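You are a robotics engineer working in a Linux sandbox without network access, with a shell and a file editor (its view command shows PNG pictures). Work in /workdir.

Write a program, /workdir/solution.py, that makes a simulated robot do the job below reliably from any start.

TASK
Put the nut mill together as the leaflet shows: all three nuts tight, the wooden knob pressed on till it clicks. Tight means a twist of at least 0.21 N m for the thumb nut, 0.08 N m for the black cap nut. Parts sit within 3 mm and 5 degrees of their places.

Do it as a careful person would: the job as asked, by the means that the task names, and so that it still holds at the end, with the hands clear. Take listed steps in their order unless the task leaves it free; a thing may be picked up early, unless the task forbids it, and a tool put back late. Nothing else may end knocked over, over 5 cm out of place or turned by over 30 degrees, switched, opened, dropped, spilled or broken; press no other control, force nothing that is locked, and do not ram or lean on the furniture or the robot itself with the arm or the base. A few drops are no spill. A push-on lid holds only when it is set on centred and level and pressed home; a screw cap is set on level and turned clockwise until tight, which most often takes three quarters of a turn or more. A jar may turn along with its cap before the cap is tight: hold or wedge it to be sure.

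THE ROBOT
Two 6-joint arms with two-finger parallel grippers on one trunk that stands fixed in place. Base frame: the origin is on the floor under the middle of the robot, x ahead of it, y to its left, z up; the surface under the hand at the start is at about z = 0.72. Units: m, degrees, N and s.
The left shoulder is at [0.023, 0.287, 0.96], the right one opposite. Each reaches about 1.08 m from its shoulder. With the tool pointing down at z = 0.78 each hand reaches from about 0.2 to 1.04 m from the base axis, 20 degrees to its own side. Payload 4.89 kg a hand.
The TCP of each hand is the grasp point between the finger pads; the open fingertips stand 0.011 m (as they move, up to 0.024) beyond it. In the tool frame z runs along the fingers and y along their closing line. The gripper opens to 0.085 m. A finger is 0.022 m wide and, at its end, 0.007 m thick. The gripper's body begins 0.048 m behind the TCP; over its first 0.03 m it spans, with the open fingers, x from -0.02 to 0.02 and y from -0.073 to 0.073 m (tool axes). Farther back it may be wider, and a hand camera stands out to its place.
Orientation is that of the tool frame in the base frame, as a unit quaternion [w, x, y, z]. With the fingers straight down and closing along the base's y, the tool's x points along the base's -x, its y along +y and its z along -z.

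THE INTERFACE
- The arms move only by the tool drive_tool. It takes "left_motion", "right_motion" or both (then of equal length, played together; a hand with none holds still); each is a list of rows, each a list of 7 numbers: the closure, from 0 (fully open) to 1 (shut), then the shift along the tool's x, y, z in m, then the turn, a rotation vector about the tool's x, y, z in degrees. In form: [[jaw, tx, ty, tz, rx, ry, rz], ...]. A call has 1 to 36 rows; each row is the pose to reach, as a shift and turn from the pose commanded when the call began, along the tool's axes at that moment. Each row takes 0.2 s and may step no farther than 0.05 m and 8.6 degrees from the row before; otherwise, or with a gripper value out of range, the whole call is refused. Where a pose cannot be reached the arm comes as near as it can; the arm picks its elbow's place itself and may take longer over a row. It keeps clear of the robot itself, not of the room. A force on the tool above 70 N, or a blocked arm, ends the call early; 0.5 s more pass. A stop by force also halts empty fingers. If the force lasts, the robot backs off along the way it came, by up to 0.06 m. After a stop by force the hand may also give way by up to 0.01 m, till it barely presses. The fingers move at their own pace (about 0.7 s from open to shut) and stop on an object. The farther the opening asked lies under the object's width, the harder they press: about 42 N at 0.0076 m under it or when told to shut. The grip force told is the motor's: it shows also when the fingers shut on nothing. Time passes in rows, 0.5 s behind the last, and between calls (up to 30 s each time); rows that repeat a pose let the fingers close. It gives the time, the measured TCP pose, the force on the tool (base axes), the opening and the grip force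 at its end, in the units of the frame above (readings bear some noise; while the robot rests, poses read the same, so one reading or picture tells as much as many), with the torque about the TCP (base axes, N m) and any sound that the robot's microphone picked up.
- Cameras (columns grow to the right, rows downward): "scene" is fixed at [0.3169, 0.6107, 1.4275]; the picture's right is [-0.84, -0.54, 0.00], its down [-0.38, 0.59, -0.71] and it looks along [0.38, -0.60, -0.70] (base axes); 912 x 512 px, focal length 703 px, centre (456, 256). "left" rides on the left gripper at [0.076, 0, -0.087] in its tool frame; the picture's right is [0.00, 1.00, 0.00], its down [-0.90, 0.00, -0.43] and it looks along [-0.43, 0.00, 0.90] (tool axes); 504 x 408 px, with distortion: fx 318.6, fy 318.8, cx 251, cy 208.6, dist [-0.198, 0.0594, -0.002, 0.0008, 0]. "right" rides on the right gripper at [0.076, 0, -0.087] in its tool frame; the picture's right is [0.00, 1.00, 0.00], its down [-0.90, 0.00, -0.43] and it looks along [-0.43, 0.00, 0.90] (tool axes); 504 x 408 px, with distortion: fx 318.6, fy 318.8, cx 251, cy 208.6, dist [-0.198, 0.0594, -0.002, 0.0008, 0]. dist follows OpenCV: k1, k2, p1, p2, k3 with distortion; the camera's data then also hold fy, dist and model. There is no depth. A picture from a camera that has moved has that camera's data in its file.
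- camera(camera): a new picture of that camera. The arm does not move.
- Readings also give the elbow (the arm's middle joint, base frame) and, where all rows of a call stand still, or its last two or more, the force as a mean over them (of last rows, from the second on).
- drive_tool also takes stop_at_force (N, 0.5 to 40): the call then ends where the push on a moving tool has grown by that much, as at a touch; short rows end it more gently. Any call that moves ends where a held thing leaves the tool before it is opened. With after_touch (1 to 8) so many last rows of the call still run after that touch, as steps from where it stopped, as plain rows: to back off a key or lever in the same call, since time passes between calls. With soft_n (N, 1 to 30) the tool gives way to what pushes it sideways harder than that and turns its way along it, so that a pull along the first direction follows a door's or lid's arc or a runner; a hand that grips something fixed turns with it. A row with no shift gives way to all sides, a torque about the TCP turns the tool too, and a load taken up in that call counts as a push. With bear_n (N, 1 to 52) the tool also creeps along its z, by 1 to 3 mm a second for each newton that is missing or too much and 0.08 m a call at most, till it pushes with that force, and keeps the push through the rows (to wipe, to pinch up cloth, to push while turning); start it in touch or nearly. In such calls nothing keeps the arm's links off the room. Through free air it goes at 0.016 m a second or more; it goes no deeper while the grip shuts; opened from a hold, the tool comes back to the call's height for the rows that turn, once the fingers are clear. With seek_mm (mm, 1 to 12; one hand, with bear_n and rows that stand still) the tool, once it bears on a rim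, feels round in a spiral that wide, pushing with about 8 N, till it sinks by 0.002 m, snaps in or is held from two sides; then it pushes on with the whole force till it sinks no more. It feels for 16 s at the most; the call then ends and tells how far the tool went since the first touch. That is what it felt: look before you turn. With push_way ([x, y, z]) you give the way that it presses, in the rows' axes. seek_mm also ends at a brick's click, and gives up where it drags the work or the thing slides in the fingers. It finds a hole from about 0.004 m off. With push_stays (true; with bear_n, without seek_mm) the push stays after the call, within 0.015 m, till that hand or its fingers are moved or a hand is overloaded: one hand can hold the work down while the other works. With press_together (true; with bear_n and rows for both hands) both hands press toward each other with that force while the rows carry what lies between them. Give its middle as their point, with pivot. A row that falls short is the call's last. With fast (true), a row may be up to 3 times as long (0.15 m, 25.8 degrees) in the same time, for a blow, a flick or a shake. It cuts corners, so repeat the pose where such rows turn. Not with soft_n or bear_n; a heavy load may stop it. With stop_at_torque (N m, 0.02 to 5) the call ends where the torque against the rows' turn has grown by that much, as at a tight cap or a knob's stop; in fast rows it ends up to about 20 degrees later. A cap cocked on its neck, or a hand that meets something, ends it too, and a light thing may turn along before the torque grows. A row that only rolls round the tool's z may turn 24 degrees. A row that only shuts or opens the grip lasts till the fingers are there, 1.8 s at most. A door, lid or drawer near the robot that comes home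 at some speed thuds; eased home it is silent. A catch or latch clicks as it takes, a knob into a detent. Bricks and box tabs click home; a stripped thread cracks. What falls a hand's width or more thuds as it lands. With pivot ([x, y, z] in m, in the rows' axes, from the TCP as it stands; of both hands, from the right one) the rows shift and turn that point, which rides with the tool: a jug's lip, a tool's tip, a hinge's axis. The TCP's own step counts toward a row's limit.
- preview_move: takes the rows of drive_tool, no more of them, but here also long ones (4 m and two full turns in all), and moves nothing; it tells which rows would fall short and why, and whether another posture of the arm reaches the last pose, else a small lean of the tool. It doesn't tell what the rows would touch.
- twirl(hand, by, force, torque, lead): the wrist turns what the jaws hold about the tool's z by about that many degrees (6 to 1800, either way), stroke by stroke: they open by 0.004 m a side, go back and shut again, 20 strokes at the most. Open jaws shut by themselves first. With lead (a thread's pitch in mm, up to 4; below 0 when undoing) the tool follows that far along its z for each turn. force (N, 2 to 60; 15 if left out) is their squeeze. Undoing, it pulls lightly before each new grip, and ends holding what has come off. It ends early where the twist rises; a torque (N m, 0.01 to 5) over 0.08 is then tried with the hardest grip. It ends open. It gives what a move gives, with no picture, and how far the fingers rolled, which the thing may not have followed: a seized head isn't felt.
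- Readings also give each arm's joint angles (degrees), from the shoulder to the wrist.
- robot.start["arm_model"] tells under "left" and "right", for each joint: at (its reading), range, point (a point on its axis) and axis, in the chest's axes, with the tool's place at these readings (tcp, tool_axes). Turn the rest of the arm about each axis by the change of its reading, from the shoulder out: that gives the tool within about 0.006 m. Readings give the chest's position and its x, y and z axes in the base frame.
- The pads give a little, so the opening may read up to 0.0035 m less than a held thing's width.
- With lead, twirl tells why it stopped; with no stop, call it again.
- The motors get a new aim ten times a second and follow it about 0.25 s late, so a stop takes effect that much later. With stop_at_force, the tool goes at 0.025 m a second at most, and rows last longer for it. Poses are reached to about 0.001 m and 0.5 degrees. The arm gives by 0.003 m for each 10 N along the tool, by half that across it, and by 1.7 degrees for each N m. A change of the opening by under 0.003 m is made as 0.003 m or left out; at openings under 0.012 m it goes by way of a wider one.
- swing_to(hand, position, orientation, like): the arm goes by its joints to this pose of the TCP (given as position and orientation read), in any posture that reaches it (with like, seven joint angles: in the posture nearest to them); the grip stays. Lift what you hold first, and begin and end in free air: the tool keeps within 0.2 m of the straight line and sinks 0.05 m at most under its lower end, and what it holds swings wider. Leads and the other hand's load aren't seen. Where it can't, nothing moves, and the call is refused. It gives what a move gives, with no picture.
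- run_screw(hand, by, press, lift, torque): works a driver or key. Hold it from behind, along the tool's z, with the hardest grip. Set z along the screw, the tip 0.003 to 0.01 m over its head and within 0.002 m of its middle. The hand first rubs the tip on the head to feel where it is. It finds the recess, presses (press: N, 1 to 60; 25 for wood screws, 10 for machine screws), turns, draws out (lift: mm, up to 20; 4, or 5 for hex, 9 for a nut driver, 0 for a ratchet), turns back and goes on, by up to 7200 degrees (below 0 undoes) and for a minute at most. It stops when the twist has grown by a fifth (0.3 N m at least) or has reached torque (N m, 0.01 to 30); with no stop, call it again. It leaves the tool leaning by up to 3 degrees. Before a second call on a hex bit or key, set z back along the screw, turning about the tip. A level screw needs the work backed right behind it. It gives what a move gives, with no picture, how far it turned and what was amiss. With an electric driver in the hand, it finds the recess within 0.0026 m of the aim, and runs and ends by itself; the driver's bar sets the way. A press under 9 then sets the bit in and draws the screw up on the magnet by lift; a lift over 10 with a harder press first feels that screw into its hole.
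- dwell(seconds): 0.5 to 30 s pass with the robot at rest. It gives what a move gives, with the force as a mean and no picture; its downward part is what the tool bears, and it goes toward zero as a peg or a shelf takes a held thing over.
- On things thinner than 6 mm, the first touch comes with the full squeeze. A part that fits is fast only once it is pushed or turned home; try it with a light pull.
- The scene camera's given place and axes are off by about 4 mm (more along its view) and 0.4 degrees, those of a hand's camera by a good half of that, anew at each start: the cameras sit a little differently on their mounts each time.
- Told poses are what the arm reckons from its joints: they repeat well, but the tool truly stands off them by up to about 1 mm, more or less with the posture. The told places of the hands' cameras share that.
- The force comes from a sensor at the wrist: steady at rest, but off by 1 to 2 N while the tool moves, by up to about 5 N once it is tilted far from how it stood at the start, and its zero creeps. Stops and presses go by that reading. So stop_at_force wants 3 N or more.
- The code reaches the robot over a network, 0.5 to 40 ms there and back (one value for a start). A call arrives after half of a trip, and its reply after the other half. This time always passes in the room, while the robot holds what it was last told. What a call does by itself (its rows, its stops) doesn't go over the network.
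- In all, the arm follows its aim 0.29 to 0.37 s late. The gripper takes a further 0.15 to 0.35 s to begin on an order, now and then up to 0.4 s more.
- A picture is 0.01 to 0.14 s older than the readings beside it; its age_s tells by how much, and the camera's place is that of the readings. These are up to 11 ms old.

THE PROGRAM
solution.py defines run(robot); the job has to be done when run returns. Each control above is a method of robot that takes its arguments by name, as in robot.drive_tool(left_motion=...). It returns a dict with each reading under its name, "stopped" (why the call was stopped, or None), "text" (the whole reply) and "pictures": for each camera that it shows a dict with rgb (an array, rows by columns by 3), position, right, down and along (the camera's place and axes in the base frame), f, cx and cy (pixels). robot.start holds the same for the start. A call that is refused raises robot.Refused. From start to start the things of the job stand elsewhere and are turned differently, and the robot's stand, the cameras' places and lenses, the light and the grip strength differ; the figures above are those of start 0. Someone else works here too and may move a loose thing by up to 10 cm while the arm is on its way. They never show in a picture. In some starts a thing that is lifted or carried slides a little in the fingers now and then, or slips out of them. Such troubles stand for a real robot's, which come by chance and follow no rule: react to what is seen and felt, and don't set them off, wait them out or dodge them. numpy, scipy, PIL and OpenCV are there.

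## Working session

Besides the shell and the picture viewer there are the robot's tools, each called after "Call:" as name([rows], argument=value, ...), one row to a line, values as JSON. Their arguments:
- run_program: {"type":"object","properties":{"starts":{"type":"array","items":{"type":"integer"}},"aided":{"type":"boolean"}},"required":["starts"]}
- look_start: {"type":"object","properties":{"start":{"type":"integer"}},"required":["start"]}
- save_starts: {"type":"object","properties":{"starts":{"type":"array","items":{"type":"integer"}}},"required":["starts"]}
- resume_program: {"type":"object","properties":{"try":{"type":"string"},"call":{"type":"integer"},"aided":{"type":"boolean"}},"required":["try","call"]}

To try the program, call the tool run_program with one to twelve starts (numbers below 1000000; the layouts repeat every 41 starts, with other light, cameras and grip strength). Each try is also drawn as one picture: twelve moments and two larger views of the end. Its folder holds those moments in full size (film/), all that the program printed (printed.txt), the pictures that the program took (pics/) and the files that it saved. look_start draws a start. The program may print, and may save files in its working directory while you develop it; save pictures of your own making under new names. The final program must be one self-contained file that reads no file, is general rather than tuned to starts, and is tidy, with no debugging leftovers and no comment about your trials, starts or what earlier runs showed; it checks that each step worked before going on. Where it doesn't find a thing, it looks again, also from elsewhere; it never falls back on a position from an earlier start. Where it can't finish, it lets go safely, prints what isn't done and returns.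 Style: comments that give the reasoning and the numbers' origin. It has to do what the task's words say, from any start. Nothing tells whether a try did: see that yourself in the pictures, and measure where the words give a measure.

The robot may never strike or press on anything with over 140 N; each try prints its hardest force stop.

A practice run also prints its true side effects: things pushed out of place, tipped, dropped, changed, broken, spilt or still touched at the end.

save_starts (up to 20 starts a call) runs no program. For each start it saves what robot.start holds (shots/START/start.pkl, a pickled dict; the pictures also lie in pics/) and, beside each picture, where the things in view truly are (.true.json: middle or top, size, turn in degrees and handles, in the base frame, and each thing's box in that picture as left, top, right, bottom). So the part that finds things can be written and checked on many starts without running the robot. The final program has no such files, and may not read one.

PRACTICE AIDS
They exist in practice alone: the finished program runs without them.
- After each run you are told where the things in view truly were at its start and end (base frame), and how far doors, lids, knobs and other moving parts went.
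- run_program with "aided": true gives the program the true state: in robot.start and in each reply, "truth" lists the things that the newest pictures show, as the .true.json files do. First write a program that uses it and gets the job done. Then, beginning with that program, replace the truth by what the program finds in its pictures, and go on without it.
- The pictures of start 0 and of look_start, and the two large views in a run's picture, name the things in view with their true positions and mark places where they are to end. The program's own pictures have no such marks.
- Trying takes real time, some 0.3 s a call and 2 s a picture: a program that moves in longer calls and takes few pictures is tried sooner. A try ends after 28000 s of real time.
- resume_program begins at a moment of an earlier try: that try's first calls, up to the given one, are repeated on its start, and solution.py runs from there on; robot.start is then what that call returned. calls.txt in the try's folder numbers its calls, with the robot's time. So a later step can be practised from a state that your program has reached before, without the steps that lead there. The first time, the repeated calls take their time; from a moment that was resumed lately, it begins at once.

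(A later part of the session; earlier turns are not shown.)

```bash
cd /workdir; cat src/90_job.py
```

```text
# ---------------------------------------------------------------- working on parts that are in the mill

def from_above(width):
    """Grips across something upright, seen from the floor that it stands on; the pads' lower corners stay 2.5 mm over that."""
    return [shift(z=(2.5 + 11 * np.sin(np.radians(abs(lean)))) * MM) @ turn(Y, lean) @ DOWN @ shift(z=-fingertip(width))
            for lean in (0, 15, -15, 30, -30)]


# ---------------------------------------------------------------- the drawer

DRAWER_HOME = shift(0, -5.5 * MM, 10 * MM)
LANE = Shape("drawer's lane", [box(-60, 60, -200, -60, 9, 70), box(-25, 25, -225, -190, 20, 70)], 20)


def drawer_pose(inside, lift, dip=0):
    """The drawer in the mill's frame with its back so many mm inside the opening and over its floor, dipped by some degrees."""
    return shift(0, (inside - 59.8) * MM, (10 + lift) * MM) @ turn(X, -dip) @ shift(y=-54 * MM)


def insert_drawer(bench):
    """Puts the drawer in as far as the finger inside it allows: then it is more than half in and can't tip out."""
    drawer, mill = bench.part(DRAWER), bench.mill
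    lane = Thing(LANE, mill.pose)
    for part in bench.loose(drawer):
        if clearance(skin_balls(part), [lane], table=-np.inf) < 0:
            clear_away(bench, part, [lane])
    bench.locate(drawer)
    # It has 4.4 mm of play in height. It enters with its back dipped, which keeps its front above the boards' pegs.
    way = np.array([drawer_pose(-10, 20, 4), drawer_pose(-10, 1.8, 4), drawer_pose(16, 1.8, 4), drawer_pose(36, 2.2),
                    drawer_pose(64, 1.5)])
    arm = take(bench, drawer, (mill.pose @ way)[None], [lane]).arm
    insert(bench, arm, mill, way, 4 * MM)
    let_go(bench, arm)
    drawer.pose = mill.pose @ drawer_pose(64, 0)
    bench.mounted.append(drawer)


def fit_drawer(bench):
    drawer, mill = bench.part(DRAWER), bench.mill
    if drawer not in bench.mounted:
        insert_drawer(bench)
    # The knob's end is 86 mm before the drawer's middle; the shut fingers are up to 14 mm thick on that side.
    start, end = (apply(inverse(mill.pose), drawer.pose[:3, 3])[1] - 0.112, DRAWER_HOME[1, 3] - 0.1)
    options = [[mill.pose @ shift(0, y, 0.029) @ poke for y in (start, end)] for poke in POKES]
    arm, (first, last) = go_to_easiest(bench, options, (0,), bench.obstacles(drawer))
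    inward = mill.pose[:3, 1]
    arm.move(frame(0.012 * inward) @ last, step=2 * MM, stop_at_force=5)
    arm.move(frame(-0.015 * inward) @ arm.aim)
    drawer.pose = mill.pose @ DRAWER_HOME
    view = bench.look_at(arm, apply(drawer.pose, (0, -0.06, 0.03)), 0.25, aslant(unit(inward - 2 * Z), 0))
    bench.refit_mill(view)
    shifted = [shift(*(-out * MM * inward)) @ drawer.pose for out in range(0, 50, 5)]
    drawer.pose, score = max((fit(DRAWER, pose, [view], (0.5, 4, 0.05, 0.05, 0.05, 0.5), [mill], at=pose) for pose in shifted),
                             key=lambda pair: pair[1])
    if score < 0.15:
        bench.mounted.remove(drawer)
    if score < 0.15 or apart(drawer.pose, mill.pose @ DRAWER_HOME)[0] > 2 * MM:
        raise Trouble("the drawer isn't shut")


# ---------------------------------------------------------------- what goes over the shaft

SHAFT_SEAT, SHAFT_TOP = 61, 201  # heights are in mm above the mill's underside


def along_shaft(bench, follow, centre, seat):
    """The corners of a way over the shaft, which leans by up to 5 degrees until the bush holds it:
    along its axis down to the height `follow`, then to the middle by the height `centre`, then to the seat."""
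    views = bench.close_views(apply(bench.mill.pose, (0, 0, 0.16)), 0.22)
    bench.refit_mill(views[0])
    foot = bench.mill.pose @ shift(z=SHAFT_SEAT * MM)
    starts = [foot @ turn(Z, toward) @ turn(Y, lean) for lean, step in ((0, 360), (2.5, 60), (5, 30)) for toward in range(0, 360, step)]
    pose, score = best_fit(SHAFT, starts, views, (1, 1, 0.01, 1.5, 1.5, 0.01), bench.besides(bench.part(SHAFT)))
    shaft = inverse(bench.mill.pose) @ (pose if score > 0.12 else foot)
    tip, lower = (apply(shaft, (0, 0, (z - SHAFT_SEAT) * MM))[:2] / MM for z in (SHAFT_TOP, follow))
    return [(*tip, SHAFT_TOP + 24), (*tip, SHAFT_TOP + 6), (*lower, follow), (0, 0, centre), (0, 0, seat)]


def fit_bridge(bench):
    mount(bench, bench.part(BRIDGE), along_shaft(bench, 174, 172, 146))  # the studs end at 169


def fit_bush(bench):
    mount(bench, bench.part(BUSH), along_shaft(bench, 170, 158, 146.5))  # the bridge's top is at 154


# ---------------------------------------------------------------- the nuts

PITCH = 1.25 * MM
NUT_WIDTH, NUT_OPENING = 0.0296, 0.038

# `grip` is the tool's pose at the start of a stroke, seen from the nut's seat; `span` the degrees that a stroke may have.
Twirl = collections.namedtuple("Twirl", "speed arm grip span step")


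def best_twirl(arms, centre, things, other=None):
    """The arm and the grip that turn an upright nut fastest. `other`: the balls of the other arm, if it is near."""
    best = None
    for k, grip in enumerate(from_above(NUT_WIDTH)):
        # The robot allows 24 degrees a row for a roll about the tool's own axis, and 8.6 for any other turn.
        step, poses = 8 if k else 22, np.array([turn(Z, -angle) @ grip for angle in range(0, 360, 10)])
        for arm in arms:
            tools = frame(centre) @ poses
            usable = np.isfinite(strain(arm.side, tools, (NUT_OPENING, NUT_WIDTH), things))
            usable &= posture(arm.side, tools @ STANDOFF)[0] > 2
            if other is not None:
                usable &= [gap_between(balls, other) > 15 * MM for balls in arm_balls(arm.side, tools, NUT_OPENING)]
            for first in np.flatnonzero(usable & ~np.roll(usable, 1)):
                span = 10 * (np.argmin(np.roll(usable, -first)) - 1)
                speed = span / (0.4 * span / step + 5)  # there and back at 0.2 s a row, and 5 s for the jaws
                if span >= 30 and (not best or speed > best.speed):
                    best = Twirl(speed, arm, poses[first], span, step)
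        if best and best.span > 200:
            break
    return best


class Spanner:
    """A hand round a nut. Angles count clockwise from the start of the stroke."""

    def __init__(self, bench, twirl, nut, seat, angle=0, lead=PITCH):
        """Puts the open jaws round the nut, whose seat is so many mm high."""
        if not twirl:
            raise Trouble(f"neither hand can turn the {nut.shape.name}")
        self.arm, self.twirl, self.angle, self.lead = twirl.arm, twirl, angle, lead
        self.centre = np.r_[nut.pose[:2, 3], bench.mill.pose[2, 3] + seat * MM]
        bench.go(self.arm, self.pose(angle) @ STANDOFF, NUT_OPENING)
        bench.refit_mill(self.arm.look())
        self.centre[:2] = nut.pose[:2, 3]
        close_in(self.arm, self.pose(angle))

    def pose(self, angle):
        # Each stroke follows the thread down to the same height; the pads are long enough for the nut at any height.
        return frame(self.centre + Z * self.lead * (self.twirl.span - angle) / 360) @ turn(Z, -angle) @ self.twirl.grip

    def turn_to(self, angle, **options):
        angle = np.clip(angle, 0, self.twirl.span)
        angles = np.linspace(self.angle, angle, 2 + int(abs(angle - self.angle) / self.twirl.step))
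        stopped = self.arm.drive([self.pose(each) for each in angles[1:]], **options)
        self.angle = (15 - heading(self.arm.aim @ inverse(self.twirl.grip))) % 360 - 15 if stopped else angle
        return stopped

    def grip(self):
        self.arm.set_jaws(0)
        return holds(self.arm, NUT_WIDTH)

    def release(self):
        self.arm.set_jaws(NUT_OPENING)

    def twist(self):
        return self.arm.twist(self.centre)

    def stroke(self, torque):
        """Turns to the end of the stroke or until the twist has grown by `torque`: briskly while the nut runs
        free, then in steps of 3 degrees. Gives the twist that falls away as the jaws open."""
        idle, wary = self.twist(), 0
        while self.angle < self.twirl.span - 1 and self.twist() - idle < torque:
            if wary:
                self.turn_to(self.angle + 3)
                wary -= self.twist() - idle < 0.05
            else:
                wary = 5 if self.turn_to(self.twirl.span, stop_at_torque=0.08) else 0
        loaded = self.twist()
        self.release()
        return loaded - self.twist()


def tighten(bench, twirl, nut, seat, least):
    """Screws a nut down to its seat (mm high) and to well over the least twist (N m) that counts as tight."""
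    spanner, turned = Spanner(bench, twirl, nut, seat), 0
    while turned < 12 * 360:  # the threads have under 8 turns
        if not spanner.grip():
            bench.mounted.remove(nut)
            nut.score = 0.0
            raise Trouble(f"the {nut.shape.name} has come off")
        twist = spanner.stroke(least + 0.09)  # the reading is good to about 0.03 N m
        if twist > least + 0.05:
            break
        turned += max(spanner.angle, 60)
        spanner.turn_to(0)
    else:
        raise Trouble(f"the {nut.shape.name} doesn't get tight")
    back_off(spanner.arm)
    nut.pose[2, 3] = spanner.centre[2]
    height = height_above(bench, nut, nut.pose, spanner.arm.look())
    if height is not None and height > 5 * MM:  # it began 7 mm or more above its seat
        raise Trouble(f"the {nut.shape.name} is stuck on its thread")


def fit_thumb_nut(bench, index, x):
    nut = bench.part(NUT, index)
    mount(bench, nut, straight_down(161, 169, x), 2.5)  # it slides down the stud to where the thread begins
    centre = apply(bench.mill.pose, (x * MM, 0, 0.154))
    tighten(bench, best_twirl(bench.arms, centre, bench.obstacles(nut)), nut, 154, 0.21)


# ---------------------------------------------------------------- the crank, its cap nut and its knob

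def square_shaft(bench):
    """Turns the shaft's square parallel to the mill. The jaws do that as they shut on it, unless they meet two
    corners; then they try again at another angle."""
    shaft, floor = bench.part(SHAFT), bench.mill.pose @ shift(z=0.176)
    options = [[floor @ turn(Z, spin) @ grip @ STANDOFF, floor @ turn(Z, spin) @ grip, floor @ turn(Z, spin + 24) @ grip]
               for grip in from_above(8.6 * MM) for spin in range(0, 360, 90)]
    arm, (_, *poses) = go_to_easiest(bench, options, (0.022, 8.6 * MM), bench.obstacles(shaft))
    bench.refit_mill(arm.look())
    straight, askew = bench.mill.pose @ shift(z=0.176) @ inverse(floor) @ np.array(poses)
    for pose in (straight, askew):
        close_in(arm, pose)
        arm.set_jaws(0)
        squared = 7.8 * MM < arm.gap < 10 * MM  # 8.6 across the flats, 12.2 across the corners, 7.5 on the thread
        arm.drive(between(arm.aim, straight, 3 * MM))
        arm.set_jaws(0.022)
        if squared:
            return back_off(arm)
    raise Trouble("the shaft's square can't be felt")


def fit_crank(bench):
    def on_shaft():
        return crank.middle[2] > bench.mill.pose[2, 3] + 0.15

    crank = bench.part(CRANK)
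    if on_shaft():  # an earlier attempt let go of it there, but it may have fallen off
        bench.locate(crank)
    if not on_shaft():
        square_shaft(bench)
    mount(bench, crank, straight_down(176, SHAFT_TOP))


def find_crank(bench):
    """Looks which way the crank points; gives the degrees from the mill's x, counter-clockwise."""
    crank, hub = bench.part(CRANK), bench.mill.pose @ shift(z=0.176)
    view = bench.look_at(bench.arms[0], hub[:3, 3], 0.27, aslant(-Z, 14))
    bench.refit_mill(view)
    hub = bench.mill.pose @ shift(z=0.176)
    starts = [hub @ turn(Z, yaw) for yaw in range(0, 360, 6)]
    place_crank(bench, best_fit(CRANK, starts, [view], (0.5, 0.5, 0.05, 0.3, 3, 5), widths=(6, 3, 1.5, 0.6))[0])
    refit_host(bench, crank, view)
    return heading(inverse(hub) @ crank.pose)


def block_crank(bench, centre, things):
    """Puts one hand's shut fingers into the crank's path, since the shaft would turn along with the cap nut.
    Gives the other hand's way to turn the nut."""
    pointing = heading(inverse(bench.mill.pose) @ bench.part(CRANK).pose)
    tools = [bench.mill.pose @ turn(Z, pointing - ahead) @ shift(0.072, 0, 0.177) @ turn(Y, lean) @ turn(Z, roll) @ DOWN
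             @ shift(z=-fingertip(0)) for ahead in range(30, 331, 15) for lean in (45, 58) for roll in range(0, 360, 90)]
    options, found = np.array([[tool @ STANDOFF, tool] for tool in tools]), []
    for arm in bench.arms:
        for _, poses in itertools.islice(easiest(bench, [arm], options, (0,), bench.obstacles()), 0, 60, 3):
            twirl = best_twirl([bench.other(arm)], centre, things, arm_balls(arm.side, poses[1], 0))
            if twirl:
                found.append((twirl, arm, poses))
    for twirl, arm, (outside, inside) in sorted(found, key=lambda option: -option[0].speed)[:10]:
        if bench.try_to_go(arm, outside, 0):
            close_in(arm, inside)
            bench.busy = arm
            return twirl
    raise Trouble("neither hand can hold the crank")


def fit_cap(bench):
    cap = bench.part(CAP)
    mount(bench, cap, straight_down(196, SHAFT_TOP), 2.5)
    find_crank(bench)
    things = bench.obstacles(cap, bench.part(CRANK))
    twirl = block_crank(bench, apply(bench.mill.pose, (0, 0, 0.188)), things)
    tighten(bench, twirl, cap, 188, 0.08)
    bench.park(twirl.arm)
    back_off(bench.busy)
    bench.busy = None


def point_crank(bench):
    """Turns the crank by its cap nut until it points along the mill's x, as in the leaflet."""
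    cap, crank = bench.part(CAP), bench.part(CRANK)
    for _ in range(6):
        off = find_crank(bench)
        if abs(off) < 2.5:
            return
        twirl = best_twirl(bench.arms, cap.pose[:3, 3], bench.obstacles(cap, crank))
        spanner = Spanner(bench, twirl, cap, 188, 0 if off > 0 or not twirl else twirl.span, 0)
        start = spanner.angle
        if spanner.grip():
            spanner.turn_to(start + off)
        spanner.release()
        back_off(spanner.arm)
        place_crank(bench, about(crank.pose[:3, 3], turn(Z, start - spanner.angle)) @ crank.pose)
    raise Trouble("the crank doesn't stay where it is put")


def fit_knob(bench):
    """The crank points along the mill's length by now, so that the push on its end lands within the base plate."""
    def clicked():
        return any(word in arm.sounds for arm in bench.arms for word in ("click", "snap"))

    knob, (x, _, seat) = bench.part(KNOB), KNOB_SEAT
    find_crank(bench)
    mount(bench, knob, straight_down(seat, seat + 15, x), 9, bench.part(CRANK))  # it needs only to stand on the pin
    if clicked():
        return
    top = apply(knob.pose, (0, 0, 0.036))
    options = [[frame(top + above * Z) @ poke for above in (0.03, 0)] for poke in POKES]
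    arm, (above, pressed) = go_to_easiest(bench, options, (0,), bench.obstacles(knob))
    arm.move(pressed, step=3 * MM, stop_at_force=5)
    for force in (12, 20, 28, 36, 44, 52):  # push fits take 5 to 45 N
        if not clicked():
            arm.press(-Z, force, 8)
    for _ in range(2):  # the first move only takes the load off the arm, which has given way
        arm.move(above)
    if not clicked():
        raise Trouble("the knob doesn't click")


def centre_shaft(bench):
    """The work on the knob levers the shaft to one side of its play. The jaws bring it back
    to the middle as they shut on the cap nut from two sides."""
    cap, crank = bench.part(CAP), bench.part(CRANK)
    spanner = Spanner(bench, best_twirl(bench.arms, cap.pose[:3, 3], bench.obstacles(cap, crank)), cap, 188, lead=0)
    for angle in (0, 90):
        spanner.turn_to(angle)
        spanner.grip()
        spanner.release()
    back_off(spanner.arm)


# ---------------------------------------------------------------- the job

# The leaflet's steps in their order.
STEPS = [
    ("find the parts", Bench.survey),
    ("drawer", fit_drawer),
    ("grinding ring", lambda bench: mount(bench, bench.part(RING), straight_down(80, 92))),
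    ("hopper", lambda bench: mount(bench, bench.part(HOPPER), straight_down(91.5, 104))),
    ("grinding shaft", lambda bench: mount(bench, bench.part(SHAFT), straight_down(SHAFT_SEAT, 126))),
    ("bridge", fit_bridge),
    ("first thumb nut", lambda bench: fit_thumb_nut(bench, 0, 63)),
    ("second thumb nut", lambda bench: fit_thumb_nut(bench, 1, -63)),
    ("bush", fit_bush),
    ("collar", lambda bench: mount(bench, bench.part(COLLAR), straight_down(164, SHAFT_TOP))),
    ("crank", fit_crank),
    ("cap nut", fit_cap),
    ("crank turned for the knob", point_crank),
    ("knob", fit_knob),
    ("shaft centred", centre_shaft),
    ("crank as in the leaflet", point_crank)]


def persist(bench, name, step, tries=5):
    """Does a step; after trouble it frees the hands, looks where the mill is and begins the step again."""
    for attempt in range(tries):
        try:
            if attempt:
                recover(bench)
                if bench.mill:
                    bench.check_mill()
            step(bench)
            return True
        except Trouble as trouble:
            print(f"{name}: {trouble}")
    return False


def run(robot):
    bench = Bench(robot)
    for number, (name, step) in enumerate(STEPS):
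        if not persist(bench, name, step):
            print("Not done:", ", ".join(name for name, _ in STEPS[number:]))
            with contextlib.suppress(Trouble):
                recover(bench)
            break
    else:
        print("The nut mill is put together.")
    for arm in bench.arms:
        with contextlib.suppress(Trouble):
            bench.park(arm)
```

```bash
cd /workdir; cat src/80_handling.py
```

```text
# ---------------------------------------------------------------- taking parts and putting them down

def workable(bench, part, plan):
    """Whether the arm has a clear way for every leg of the plan."""
    arm, grip, things = plan.arm, plan.grip, bench.obstacles(part)
    take, leave = plan.start @ grip.pose, plan.way @ grip.pose
    straight = between(take, take @ STANDOFF, 0.01) + between(leave[-1], leave[-1] @ STANDOFF, 0.01)
    straight += [pose for a, b in zip(leave, leave[1:]) for pose in between(a, b, 0.01)]
    above = leave[0] if len(leave) > 1 else shift(z=0.025) @ leave[0]
    return (arm.reaches(straight) and clearance(arm_balls(arm.side, np.array(straight), grip.opening), things).min() > MM
            and bench.way(arm, take, above, grip.width, Thing(part.shape, inverse(grip.pose)), things)
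            and bench.way(arm, arm.aim, take @ STANDOFF, grip.opening, None, things + [part]))


def first_workable(bench, part, choice, source, goal):
    return next((plan for plan in itertools.islice(plans(bench.arms, choice, source, goal), 30)
                 if workable(bench, part, plan)), None)


def holds(arm, width):
    """Whether the jaws have shut on something this wide; the pads give by up to 3.5 mm."""
    return max(MM, width - 4 * MM) < arm.gap < width + 3 * MM


def close_in(arm, tool):
    """Moves the open jaws round something, and stops if a finger lands on anything."""
    arm.move(tool, step=5 * MM, stop_at_force=8)
    if apart(arm.pose, tool)[0] > 3 * MM:
        raise Trouble("a finger met something")


def fit_load(arm, view, slack, change=np.eye(4), along=Z):
    """Fits the held part to the hand's own picture; gives its pose in the tool's frame and the score.

    slack (x, y, z in mm, swing in degrees) and change count between the pads, with z toward `along`."""
    shape, pads = arm.load.shape, shift(z=fingertip(arm.gap) - 6 * MM) @ swing(Z, along)
    wobble = 2 if shape.radius > 0.045 else 0.05  # a small part is too short to show a slight tilt
    start = view.tool @ pads @ change @ inverse(pads) @ arm.load.pose
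    pose, score = fit(shape, start, [view], (*slack[:3], wobble, max(wobble, slack[3]), wobble), at=view.tool @ pads)
    return inverse(view.tool) @ pose, score


def refit_load(arm, view):
    """Corrects the held part's pose. One picture hardly tells how far off a thing is, so it is only
    asked what may have happened: nothing, a slide along gravity, or a swing between the pads."""
    downs = [unit(-tool[2, :3] * (1, 0, 1)) for tool in (view.tool, arm.taken)]
    step = np.degrees(3 * MM / arm.load.shape.radius)
    moves = [fit_load(arm, view, (0.4, 0.5, 1, 2), shift(z=far * MM), down)
             for down in downs[:1 + (angle_between(*downs) > 15)] for far in range(-4, 11, 2)]
    moves += [fit_load(arm, view, (0.4, 0.5, 0.4, step), turn(Y, k * step)) for k in range(-8, 9) if abs(k * step) < 35]
    if arm.load.shape.radius > 0.045:  # a long part does show its distance, so any slide can be told
        moves += [fit_load(arm, view, (2, 0.5, 2, 3), shift(x * MM, 0, z * MM)) for x in (-6, -3, 0, 3, 6) for z in (0, 3)]
    (pose, score), (moved, better) = fit_load(arm, view, (0.3, 0.5, 0.3, 0)), max(moves, key=lambda pair: pair[1])
    if max(score, better) > 0.15:
        arm.load.pose = moved if better > 1.15 * score + 0.03 else pose
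    if arm.load.shape is RING:  # it may roll between the pads; its lugs show that to about a degree
        turned, score = face_ring(view.tool @ arm.load.pose, [view], [], range(-12, 13, 3))
        if score > 0.2 and apart(turned, view.tool @ arm.load.pose)[1] > 2:
            arm.load.pose = inverse(view.tool) @ turned


def pick(bench, part, plan):
    arm, grip = plan.arm, plan.grip
    bench.go(arm, plan.start @ grip.pose @ STANDOFF, grip.opening)
    # A last look, since someone may have moved the part. Until it is in the hand it counts as lost.
    others, view = bench.besides(part), arm.look()
    part.pose, score = fit(part.shape, plan.start, [view], (1, 1, 0.05, 0.05, 0.05, 0.05), others)
    part.score = 0.0
    if score < 0.15 or colour_match(part, [view], others) < 0.15:
        raise Trouble(f"the {part.shape.name} isn't where it was")
    close_in(arm, part.pose @ grip.pose)
    arm.set_jaws(0)
    if not holds(arm, grip.width):
        raise Trouble(f"the jaws missed the {part.shape.name}")
    bench.held, part.score = part, score
    for each in bench.arms:
        each.sounds = ""
    arm.load, arm.grip, arm.taken = Thing(part.shape, inverse(arm.pose) @ part.pose), grip, arm.pose
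    # The jaws may have pushed it aside, but it still rests at the same height.
    pose, score = fit_load(arm, arm.look(), (1.5, 1, 0.05, 0), along=unit(-arm.pose[2, :3] * (1, 0, 1)))
    if score > 0.15:
        arm.load.pose = pose


def carry(bench, arm, pose):
    """Brings the held part to this pose."""
    bench.go(arm, pose @ inverse(arm.load.pose))
    if not holds(arm, arm.grip.width):
        raise Trouble(f"the {arm.load.shape.name} slipped out")


def back_off(arm):
    """Draws the fingers straight back, as far as the arm can."""
    arm.drive(itertools.takewhile(arm.reaches, between(arm.aim, arm.aim @ STANDOFF, 0.015)))


def let_go(bench, arm):
    bench.held.pose = arm.pose @ arm.load.pose
    arm.set_jaws(arm.grip.opening)
    bench.held = arm.load = None
    back_off(arm)


def put_down(bench, arm, pose):
    carry(bench, arm, shift(z=0.025) @ pose)
    arm.move(shift(z=-3 * MM) @ pose @ inverse(arm.load.pose), step=3 * MM, stop_at_force=5)
    let_go(bench, arm)


def recover(bench):
    """After trouble: puts a held part back where it was taken, and frees both hands."""
    for arm in sorted(bench.arms, key=lambda arm: arm is bench.busy):
        if arm.load and holds(arm, arm.grip.width):
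            with contextlib.suppress(Trouble):
                put_down(bench, arm, bench.held.pose)
        if arm.load:
            # It has fallen, or has no way back and is set down on whatever is below.
            if holds(arm, arm.grip.width):
                arm.move(shift(z=TABLE_Z - arm.aim[2, 3]) @ arm.aim, step=5 * MM, stop_at_force=5)
            part = bench.held
            let_go(bench, arm)
            part.pose[2, 3], part.score = TABLE_Z, 0.0
        elif apart(arm.aim, PARKED[arm.side])[0] > 5 * MM:
            if arm.opening < arm.gap - MM:
                arm.set_jaws(arm.gap + 8 * MM)
            back_off(arm)
        if bench.busy:
            bench.park(arm)
    bench.busy = None


# ---------------------------------------------------------------- making room, and changing the grip

# How far its axis leans when a round part lies on its side, from its taper.
LYING = {SHAFT: 96, KNOB: 85, BUSH: 90, COLLAR: 90, NUT: 90, CAP: 90}


def resting_places(bench, part, keep_out):
    """Poses in which the part can rest on a board with room round it: upright ones first, then by their room."""
    shape, skin = part.shape, skin_balls(Thing(part.shape, np.eye(4)))
    upright = [turn(Z, yaw) for yaw in range(0, 360 // (shape.folds or 360), 30) if shape is not SHAFT]
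    # A part on its head may need room before it can be turned over, and falls the last 15 degrees by itself.
    headlong = [turn(Y, 180)] if part.axis[2] < -0.7 else []
    lying = [turn(Z, toward) @ turn(Y, LYING[shape] + short) for toward in range(0, 360, 30)
             for short in (0, 15)[:1 + len(headlong)] if shape in LYING]
    grid = np.array([shift(x * MM, y * MM, BOARD_TOP) for x in range(-120, 121, 20) for y in range(-80, 81, 20)])
    others, found = bench.besides(part) + keep_out, []
    for board, stance in itertools.product(bench.besides(bench.mill, *bench.loose(), *bench.mounted), upright + lying + headlong):
        stance = frame(-np.r_[apply(stance, shape.middle)[:2], np.min(shape.skin @ stance[2, :3])]) @ stance
        feet = placed(grid @ stance, skin[apply(stance, skin[:, :3])[:, 2] < 4 * MM])
        poses = board.pose @ grid[np.all(abs(feet[..., :2]) < (0.14, 0.095), (1, 2))] @ stance
        # Lifted a little, it is clear of the board unless one of the board's pegs is in its way.
        poses = poses[clearance(placed(shift(z=6 * MM) @ poses, skin), [board], 6 * MM) > 5 * MM]
        room = clearance(placed(poses, skin[::3]), [thing for thing in others if thing is not board], 0.05, -np.inf)
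        # Best is a roomy place within easy reach of both arms, but not toward the table's edge.
        x, y = poses[:, :2, 3].T
        merit = np.minimum(room, 0.04) - 0.06 * np.hypot(x - 0.5, y) - 0.25 * np.maximum(0, board.middle[0] - x)
        found += [(-round(stance[2, 2]), -merit[k], poses[k]) for k in np.argsort(-merit) if room[k] > 0.012][:1]
    return [pose for *_, pose in sorted(found, key=lambda place: place[:2])]


def firm_grips(shape):
    return [grip for grip in grips(shape) if grip.cost < LOOSE]


def set_aside(bench, part, source, goal=None, keep_out=()):
    """Moves a part to a free place: if possible, one from where it can be taken to the goal. Tells whether it did."""
    choice, options = grips(part.shape), []
    for pose in resting_places(bench, part, list(keep_out)):
        place = station_at(part.shape, pose, source.things)
        there = next(plans(bench.arms, choice, source, place), None)
        if there:
            onward = next(plans(bench.arms, firm_grips(part.shape), place, goal), None) if goal else there
            # Of the places from which it can't go straight on, those that turn it nearer to upright are better.
            options.append((there.cost + (onward.cost if onward else 200 - 10 * pose[2, 2]), place))
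        if sum(cost < 100 for cost, _ in options) >= 4:
            break
    for _, place in sorted(options, key=lambda option: option[0]):
        plan = first_workable(bench, part, choice, source, place)
        if plan:
            pick(bench, part, plan)
            put_down(bench, plan.arm, plan.way[-1])
            return True
    return False


def clear_away(bench, part, keep_out):
    bench.locate(part)
    if not set_aside(bench, part, station_at(part.shape, part.pose, bench.obstacles(part)), keep_out=keep_out):
        raise Trouble(f"the {part.shape.name} is in the way and can't be moved")


def easiest(bench, arms, options, gaps, things):
    """Arms with options that they can carry out, the easiest first. An option is a list of tool poses."""
    costs = np.array([strain(arm.side, options, gaps, things).max(1) for arm in arms])
    for side, k in zip(*np.unravel_index(np.argsort(costs, axis=None)[:np.isfinite(costs).sum()], costs.shape)):
        yield arms[side], options[k]


def go_to_easiest(bench, options, gaps, things):
    """Brings a hand to the first pose of the easiest option; gives the arm and the option."""
    for arm, poses in itertools.islice(easiest(bench, bench.arms, np.array(options), gaps, things), 20):
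        if bench.try_to_go(arm, poses[0], gaps[0]):
            return arm, poses
    raise Trouble("neither hand gets there")


# Tool poses, seen from the tip of the shut fingers.
POKES = [turn(Z, toward) @ turn(Y, lean) @ turn(Z, roll - toward) @ DOWN @ shift(z=-fingertip(0))
         for lean in (0, 15, 30) for toward in range(0, 360, 45 if lean else 360) for roll in range(0, 360, 45)]


def tip_over(bench, bar):
    """Pushes a bar that stands on its long edge over onto its underside. The fingers meet it 5 mm above its
    middle: high enough to tip it, and to pass over it once it lies."""
    spot, near = apply(bar.pose, (bar.shape.middle[0], 0, 5 * MM)) + 5 * MM * Z, unit(bar.axis * (1, 1, 0))
    options = [[frame(spot + far * near) @ poke for far in (0.028, -0.003)] for poke in POKES]
    arm, (_, beyond) = go_to_easiest(bench, options, (0,), bench.obstacles(bar))
    arm.move(beyond, step=3 * MM, stop_at_force=8)
    back_off(arm)


def take(bench, part, ways, keep_out=()):
    """Takes a part with a grip that can bring it along one of the ways. Gives the plan.

    If no grip suits both ends, the part is first set down some other way; if there is no room for the
    fingers, its nearest neighbour is moved."""
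    if part.shape in BARS and abs(part.axis[2]) < 0.5:
        tip_over(bench, part)
        bench.locate(part)
    for _ in range(4):
        things = bench.obstacles(part)
        source, goal = station_at(part.shape, part.pose, things), Station(ways, things)
        plan = first_workable(bench, part, firm_grips(part.shape), source, goal)
        if plan:
            pick(bench, part, plan)
            return plan
        if not set_aside(bench, part, source, goal, keep_out):
            gaps = {thing: thing.distance(skin_balls(part)[:, :3]).min() for thing in bench.loose(part)}
            if min(gaps.values(), default=1) > 0.1:
                break
            clear_away(bench, min(gaps, key=gaps.get), [*keep_out, Thing(part.shape, part.pose)])
        bench.locate(part)
    raise Trouble(f"no grip suits the {part.shape.name}")


# ---------------------------------------------------------------- putting parts in

def slide(arm, poses, slack):
    """Moves the held part through the poses by feel. Tells whether it got within `slack` of the last one;
    if not, it is back at the first."""
    way, to_tool = unit(poses[-1][:3, 3] - poses[-2][:3, 3]), inverse(arm.load.pose)
    rows = np.array(poses + [frame(2 * MM * way) @ poses[-1]]) @ to_tool  # 2 mm more, to be sure of the seat

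    def short():
        return (poses[-1] - arm.pose @ arm.load.pose)[:3, 3] @ way

    def nearest():
        return np.argmin(np.linalg.norm(rows[:, :3, 3] - arm.pose[:3, 3], axis=1))

    arm.drive(glide(arm.aim, rows[0], 4 * MM) + list(rows[1:]), stop_at_force=8)
    groped = False
    for _ in range(3):
        before = short()
        if before < slack or not holds(arm, arm.grip.width):
            break
        arm.press(way, 8, 3, seek_mm=3)
        groped = True
        if short() > before - 1.5 * MM:
            break
        # It has sunk into something: the rest of the way lies as far aside as the feeling led.
        aside = arm.pose[:3, 3] - rows[nearest(), :3, 3]
        rows = frame(aside - way * (aside @ way)) @ rows
        arm.drive(rows[min(nearest() + 1, len(rows) - 1):], stop_at_force=8)
    if not holds(arm, arm.grip.width):
        raise Trouble(f"the {arm.load.shape.name} slipped out")
    if (groped or arm.load.shape in BARS) and short() < slack:
        # The hand also gets lower when the part tips in the fingers; a bar does that at a few N.
        refit_load(arm, arm.look())
        part = arm.pose @ arm.load.pose
        if angle_between(part[:3, 2], poses[-1][:3, 2]) > 12 or apart(part, poses[-1])[0] > slack + 5 * MM:
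            slack = -np.inf
    if short() < slack:
        return True
    arm.drive(rows[nearest()::-2])
    return False


def insert(bench, arm, host, way, slack):
    """Brings the held part along a way that is given in the host's frame."""
    # A part with a key or two holes is tried a little turned, by 1 mm at its ends, if it doesn't go in.
    for skew in np.array([0, 1, -1]) * np.degrees(MM / arm.load.shape.radius):
        carry(bench, arm, host.pose @ way[0])
        view = arm.look()
        refit_load(arm, view)
        refit_host(bench, host, view, Thing(arm.load.shape, view.tool @ arm.load.pose))
        corners = host.pose @ way @ turn(Z, skew)
        if slide(arm, [pose for a, b in zip(corners, corners[1:]) for pose in between(a, b, 3 * MM)], slack):
            return
    raise Trouble(f"the {arm.load.shape.name} doesn't go in")


KNOB_SEAT = 85, 0, 12  # mm in the crank's frame


def place_crank(bench, pose):
    bench.part(CRANK).pose = pose
    if bench.part(KNOB) in bench.mounted:
        bench.part(KNOB).pose = pose @ frame(np.multiply(KNOB_SEAT, MM))


def refit_host(bench, host, view, *screens):
    """Corrects the pose of the mill, or that of the crank: it turns with the shaft, and sags by a few degrees."""
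    if host is bench.mill:
        return bench.refit_mill(view, *screens)
    screens = [part for part in bench.mounted if part not in (host, bench.part(SHAFT))] + list(screens)
    starts = [about(host.pose[:3, 3], turn(Z, angle)) @ host.pose for angle in (0, -4, 4, -8, 8)]
    pose, score = best_fit(CRANK, starts, [view], (1, 1, 0.05, 0.3, 1, 5), screens, (5, *FINE))
    if score < 0.15:
        raise Trouble("the crank isn't where it was")
    place_crank(bench, pose)


def height_above(bench, part, seat, view):
    """How far (m) the picture shows the part above its seat, or None if it doesn't show it there."""
    pose, score = fit(part.shape, seat, [view], (0.5, 0.5, 5, 2, 2, 1), bench.besides(part), at=seat)
    return pose[2, 3] - seat[2, 3] if score > 0.15 else None


def straight_down(seat, mouth, x=0):
    """The corners (mm) of the way to a seat that is so high, for a part that first meets something at `mouth`.
    From 24 mm above that, the camera still sees under the part."""
    return [(x, 0, z) for z in (mouth + 24, mouth + 6, seat)]


def mount(bench, part, corners, slack=4.5, host=None):
    """Lowers a part through the corners (mm, in the frame of the mill or of another host) onto its seat,
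    unless it is there, and checks that it sits there.

    slack: from within so many mm it drops into place by itself, so the fingers needn't fit in all the way."""
    host = host or bench.mill
    if part in bench.mounted:
        return
    bench.locate(part)
    off = apply(inverse(host.pose), part.pose[:3, 3]) / MM - corners[-1]
    if np.linalg.norm(off[:2]) > 3.5 or abs(off[2]) > 2.5:
        way = np.array([frame(np.multiply(corner, MM)) for corner in corners])
        spins = 4 if part.shape is CRANK else part.shape.folds or 24
        ends = np.array([way[0], shift(z=(slack - 1) * MM) @ way[-1]])
        plan = take(bench, part, np.array([host.pose @ ends @ turn(Z, 360 * k / spins) for k in range(spins)]))
        way = way @ frame(axes=(inverse(host.pose) @ plan.way[-1])[:3, :3])
        insert(bench, plan.arm, host, way, slack * MM)
        let_go(bench, plan.arm)
        view = plan.arm.look()
        refit_host(bench, host, view, part)
        height = height_above(bench, part, host.pose @ way[-1], view)
        if height is None or height > max(slack, 4.5) * MM:
            raise Trouble(f"the {part.shape.name} doesn't sit right")
        part.pose = host.pose @ way[-1]
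    bench.mounted.append(part)
```

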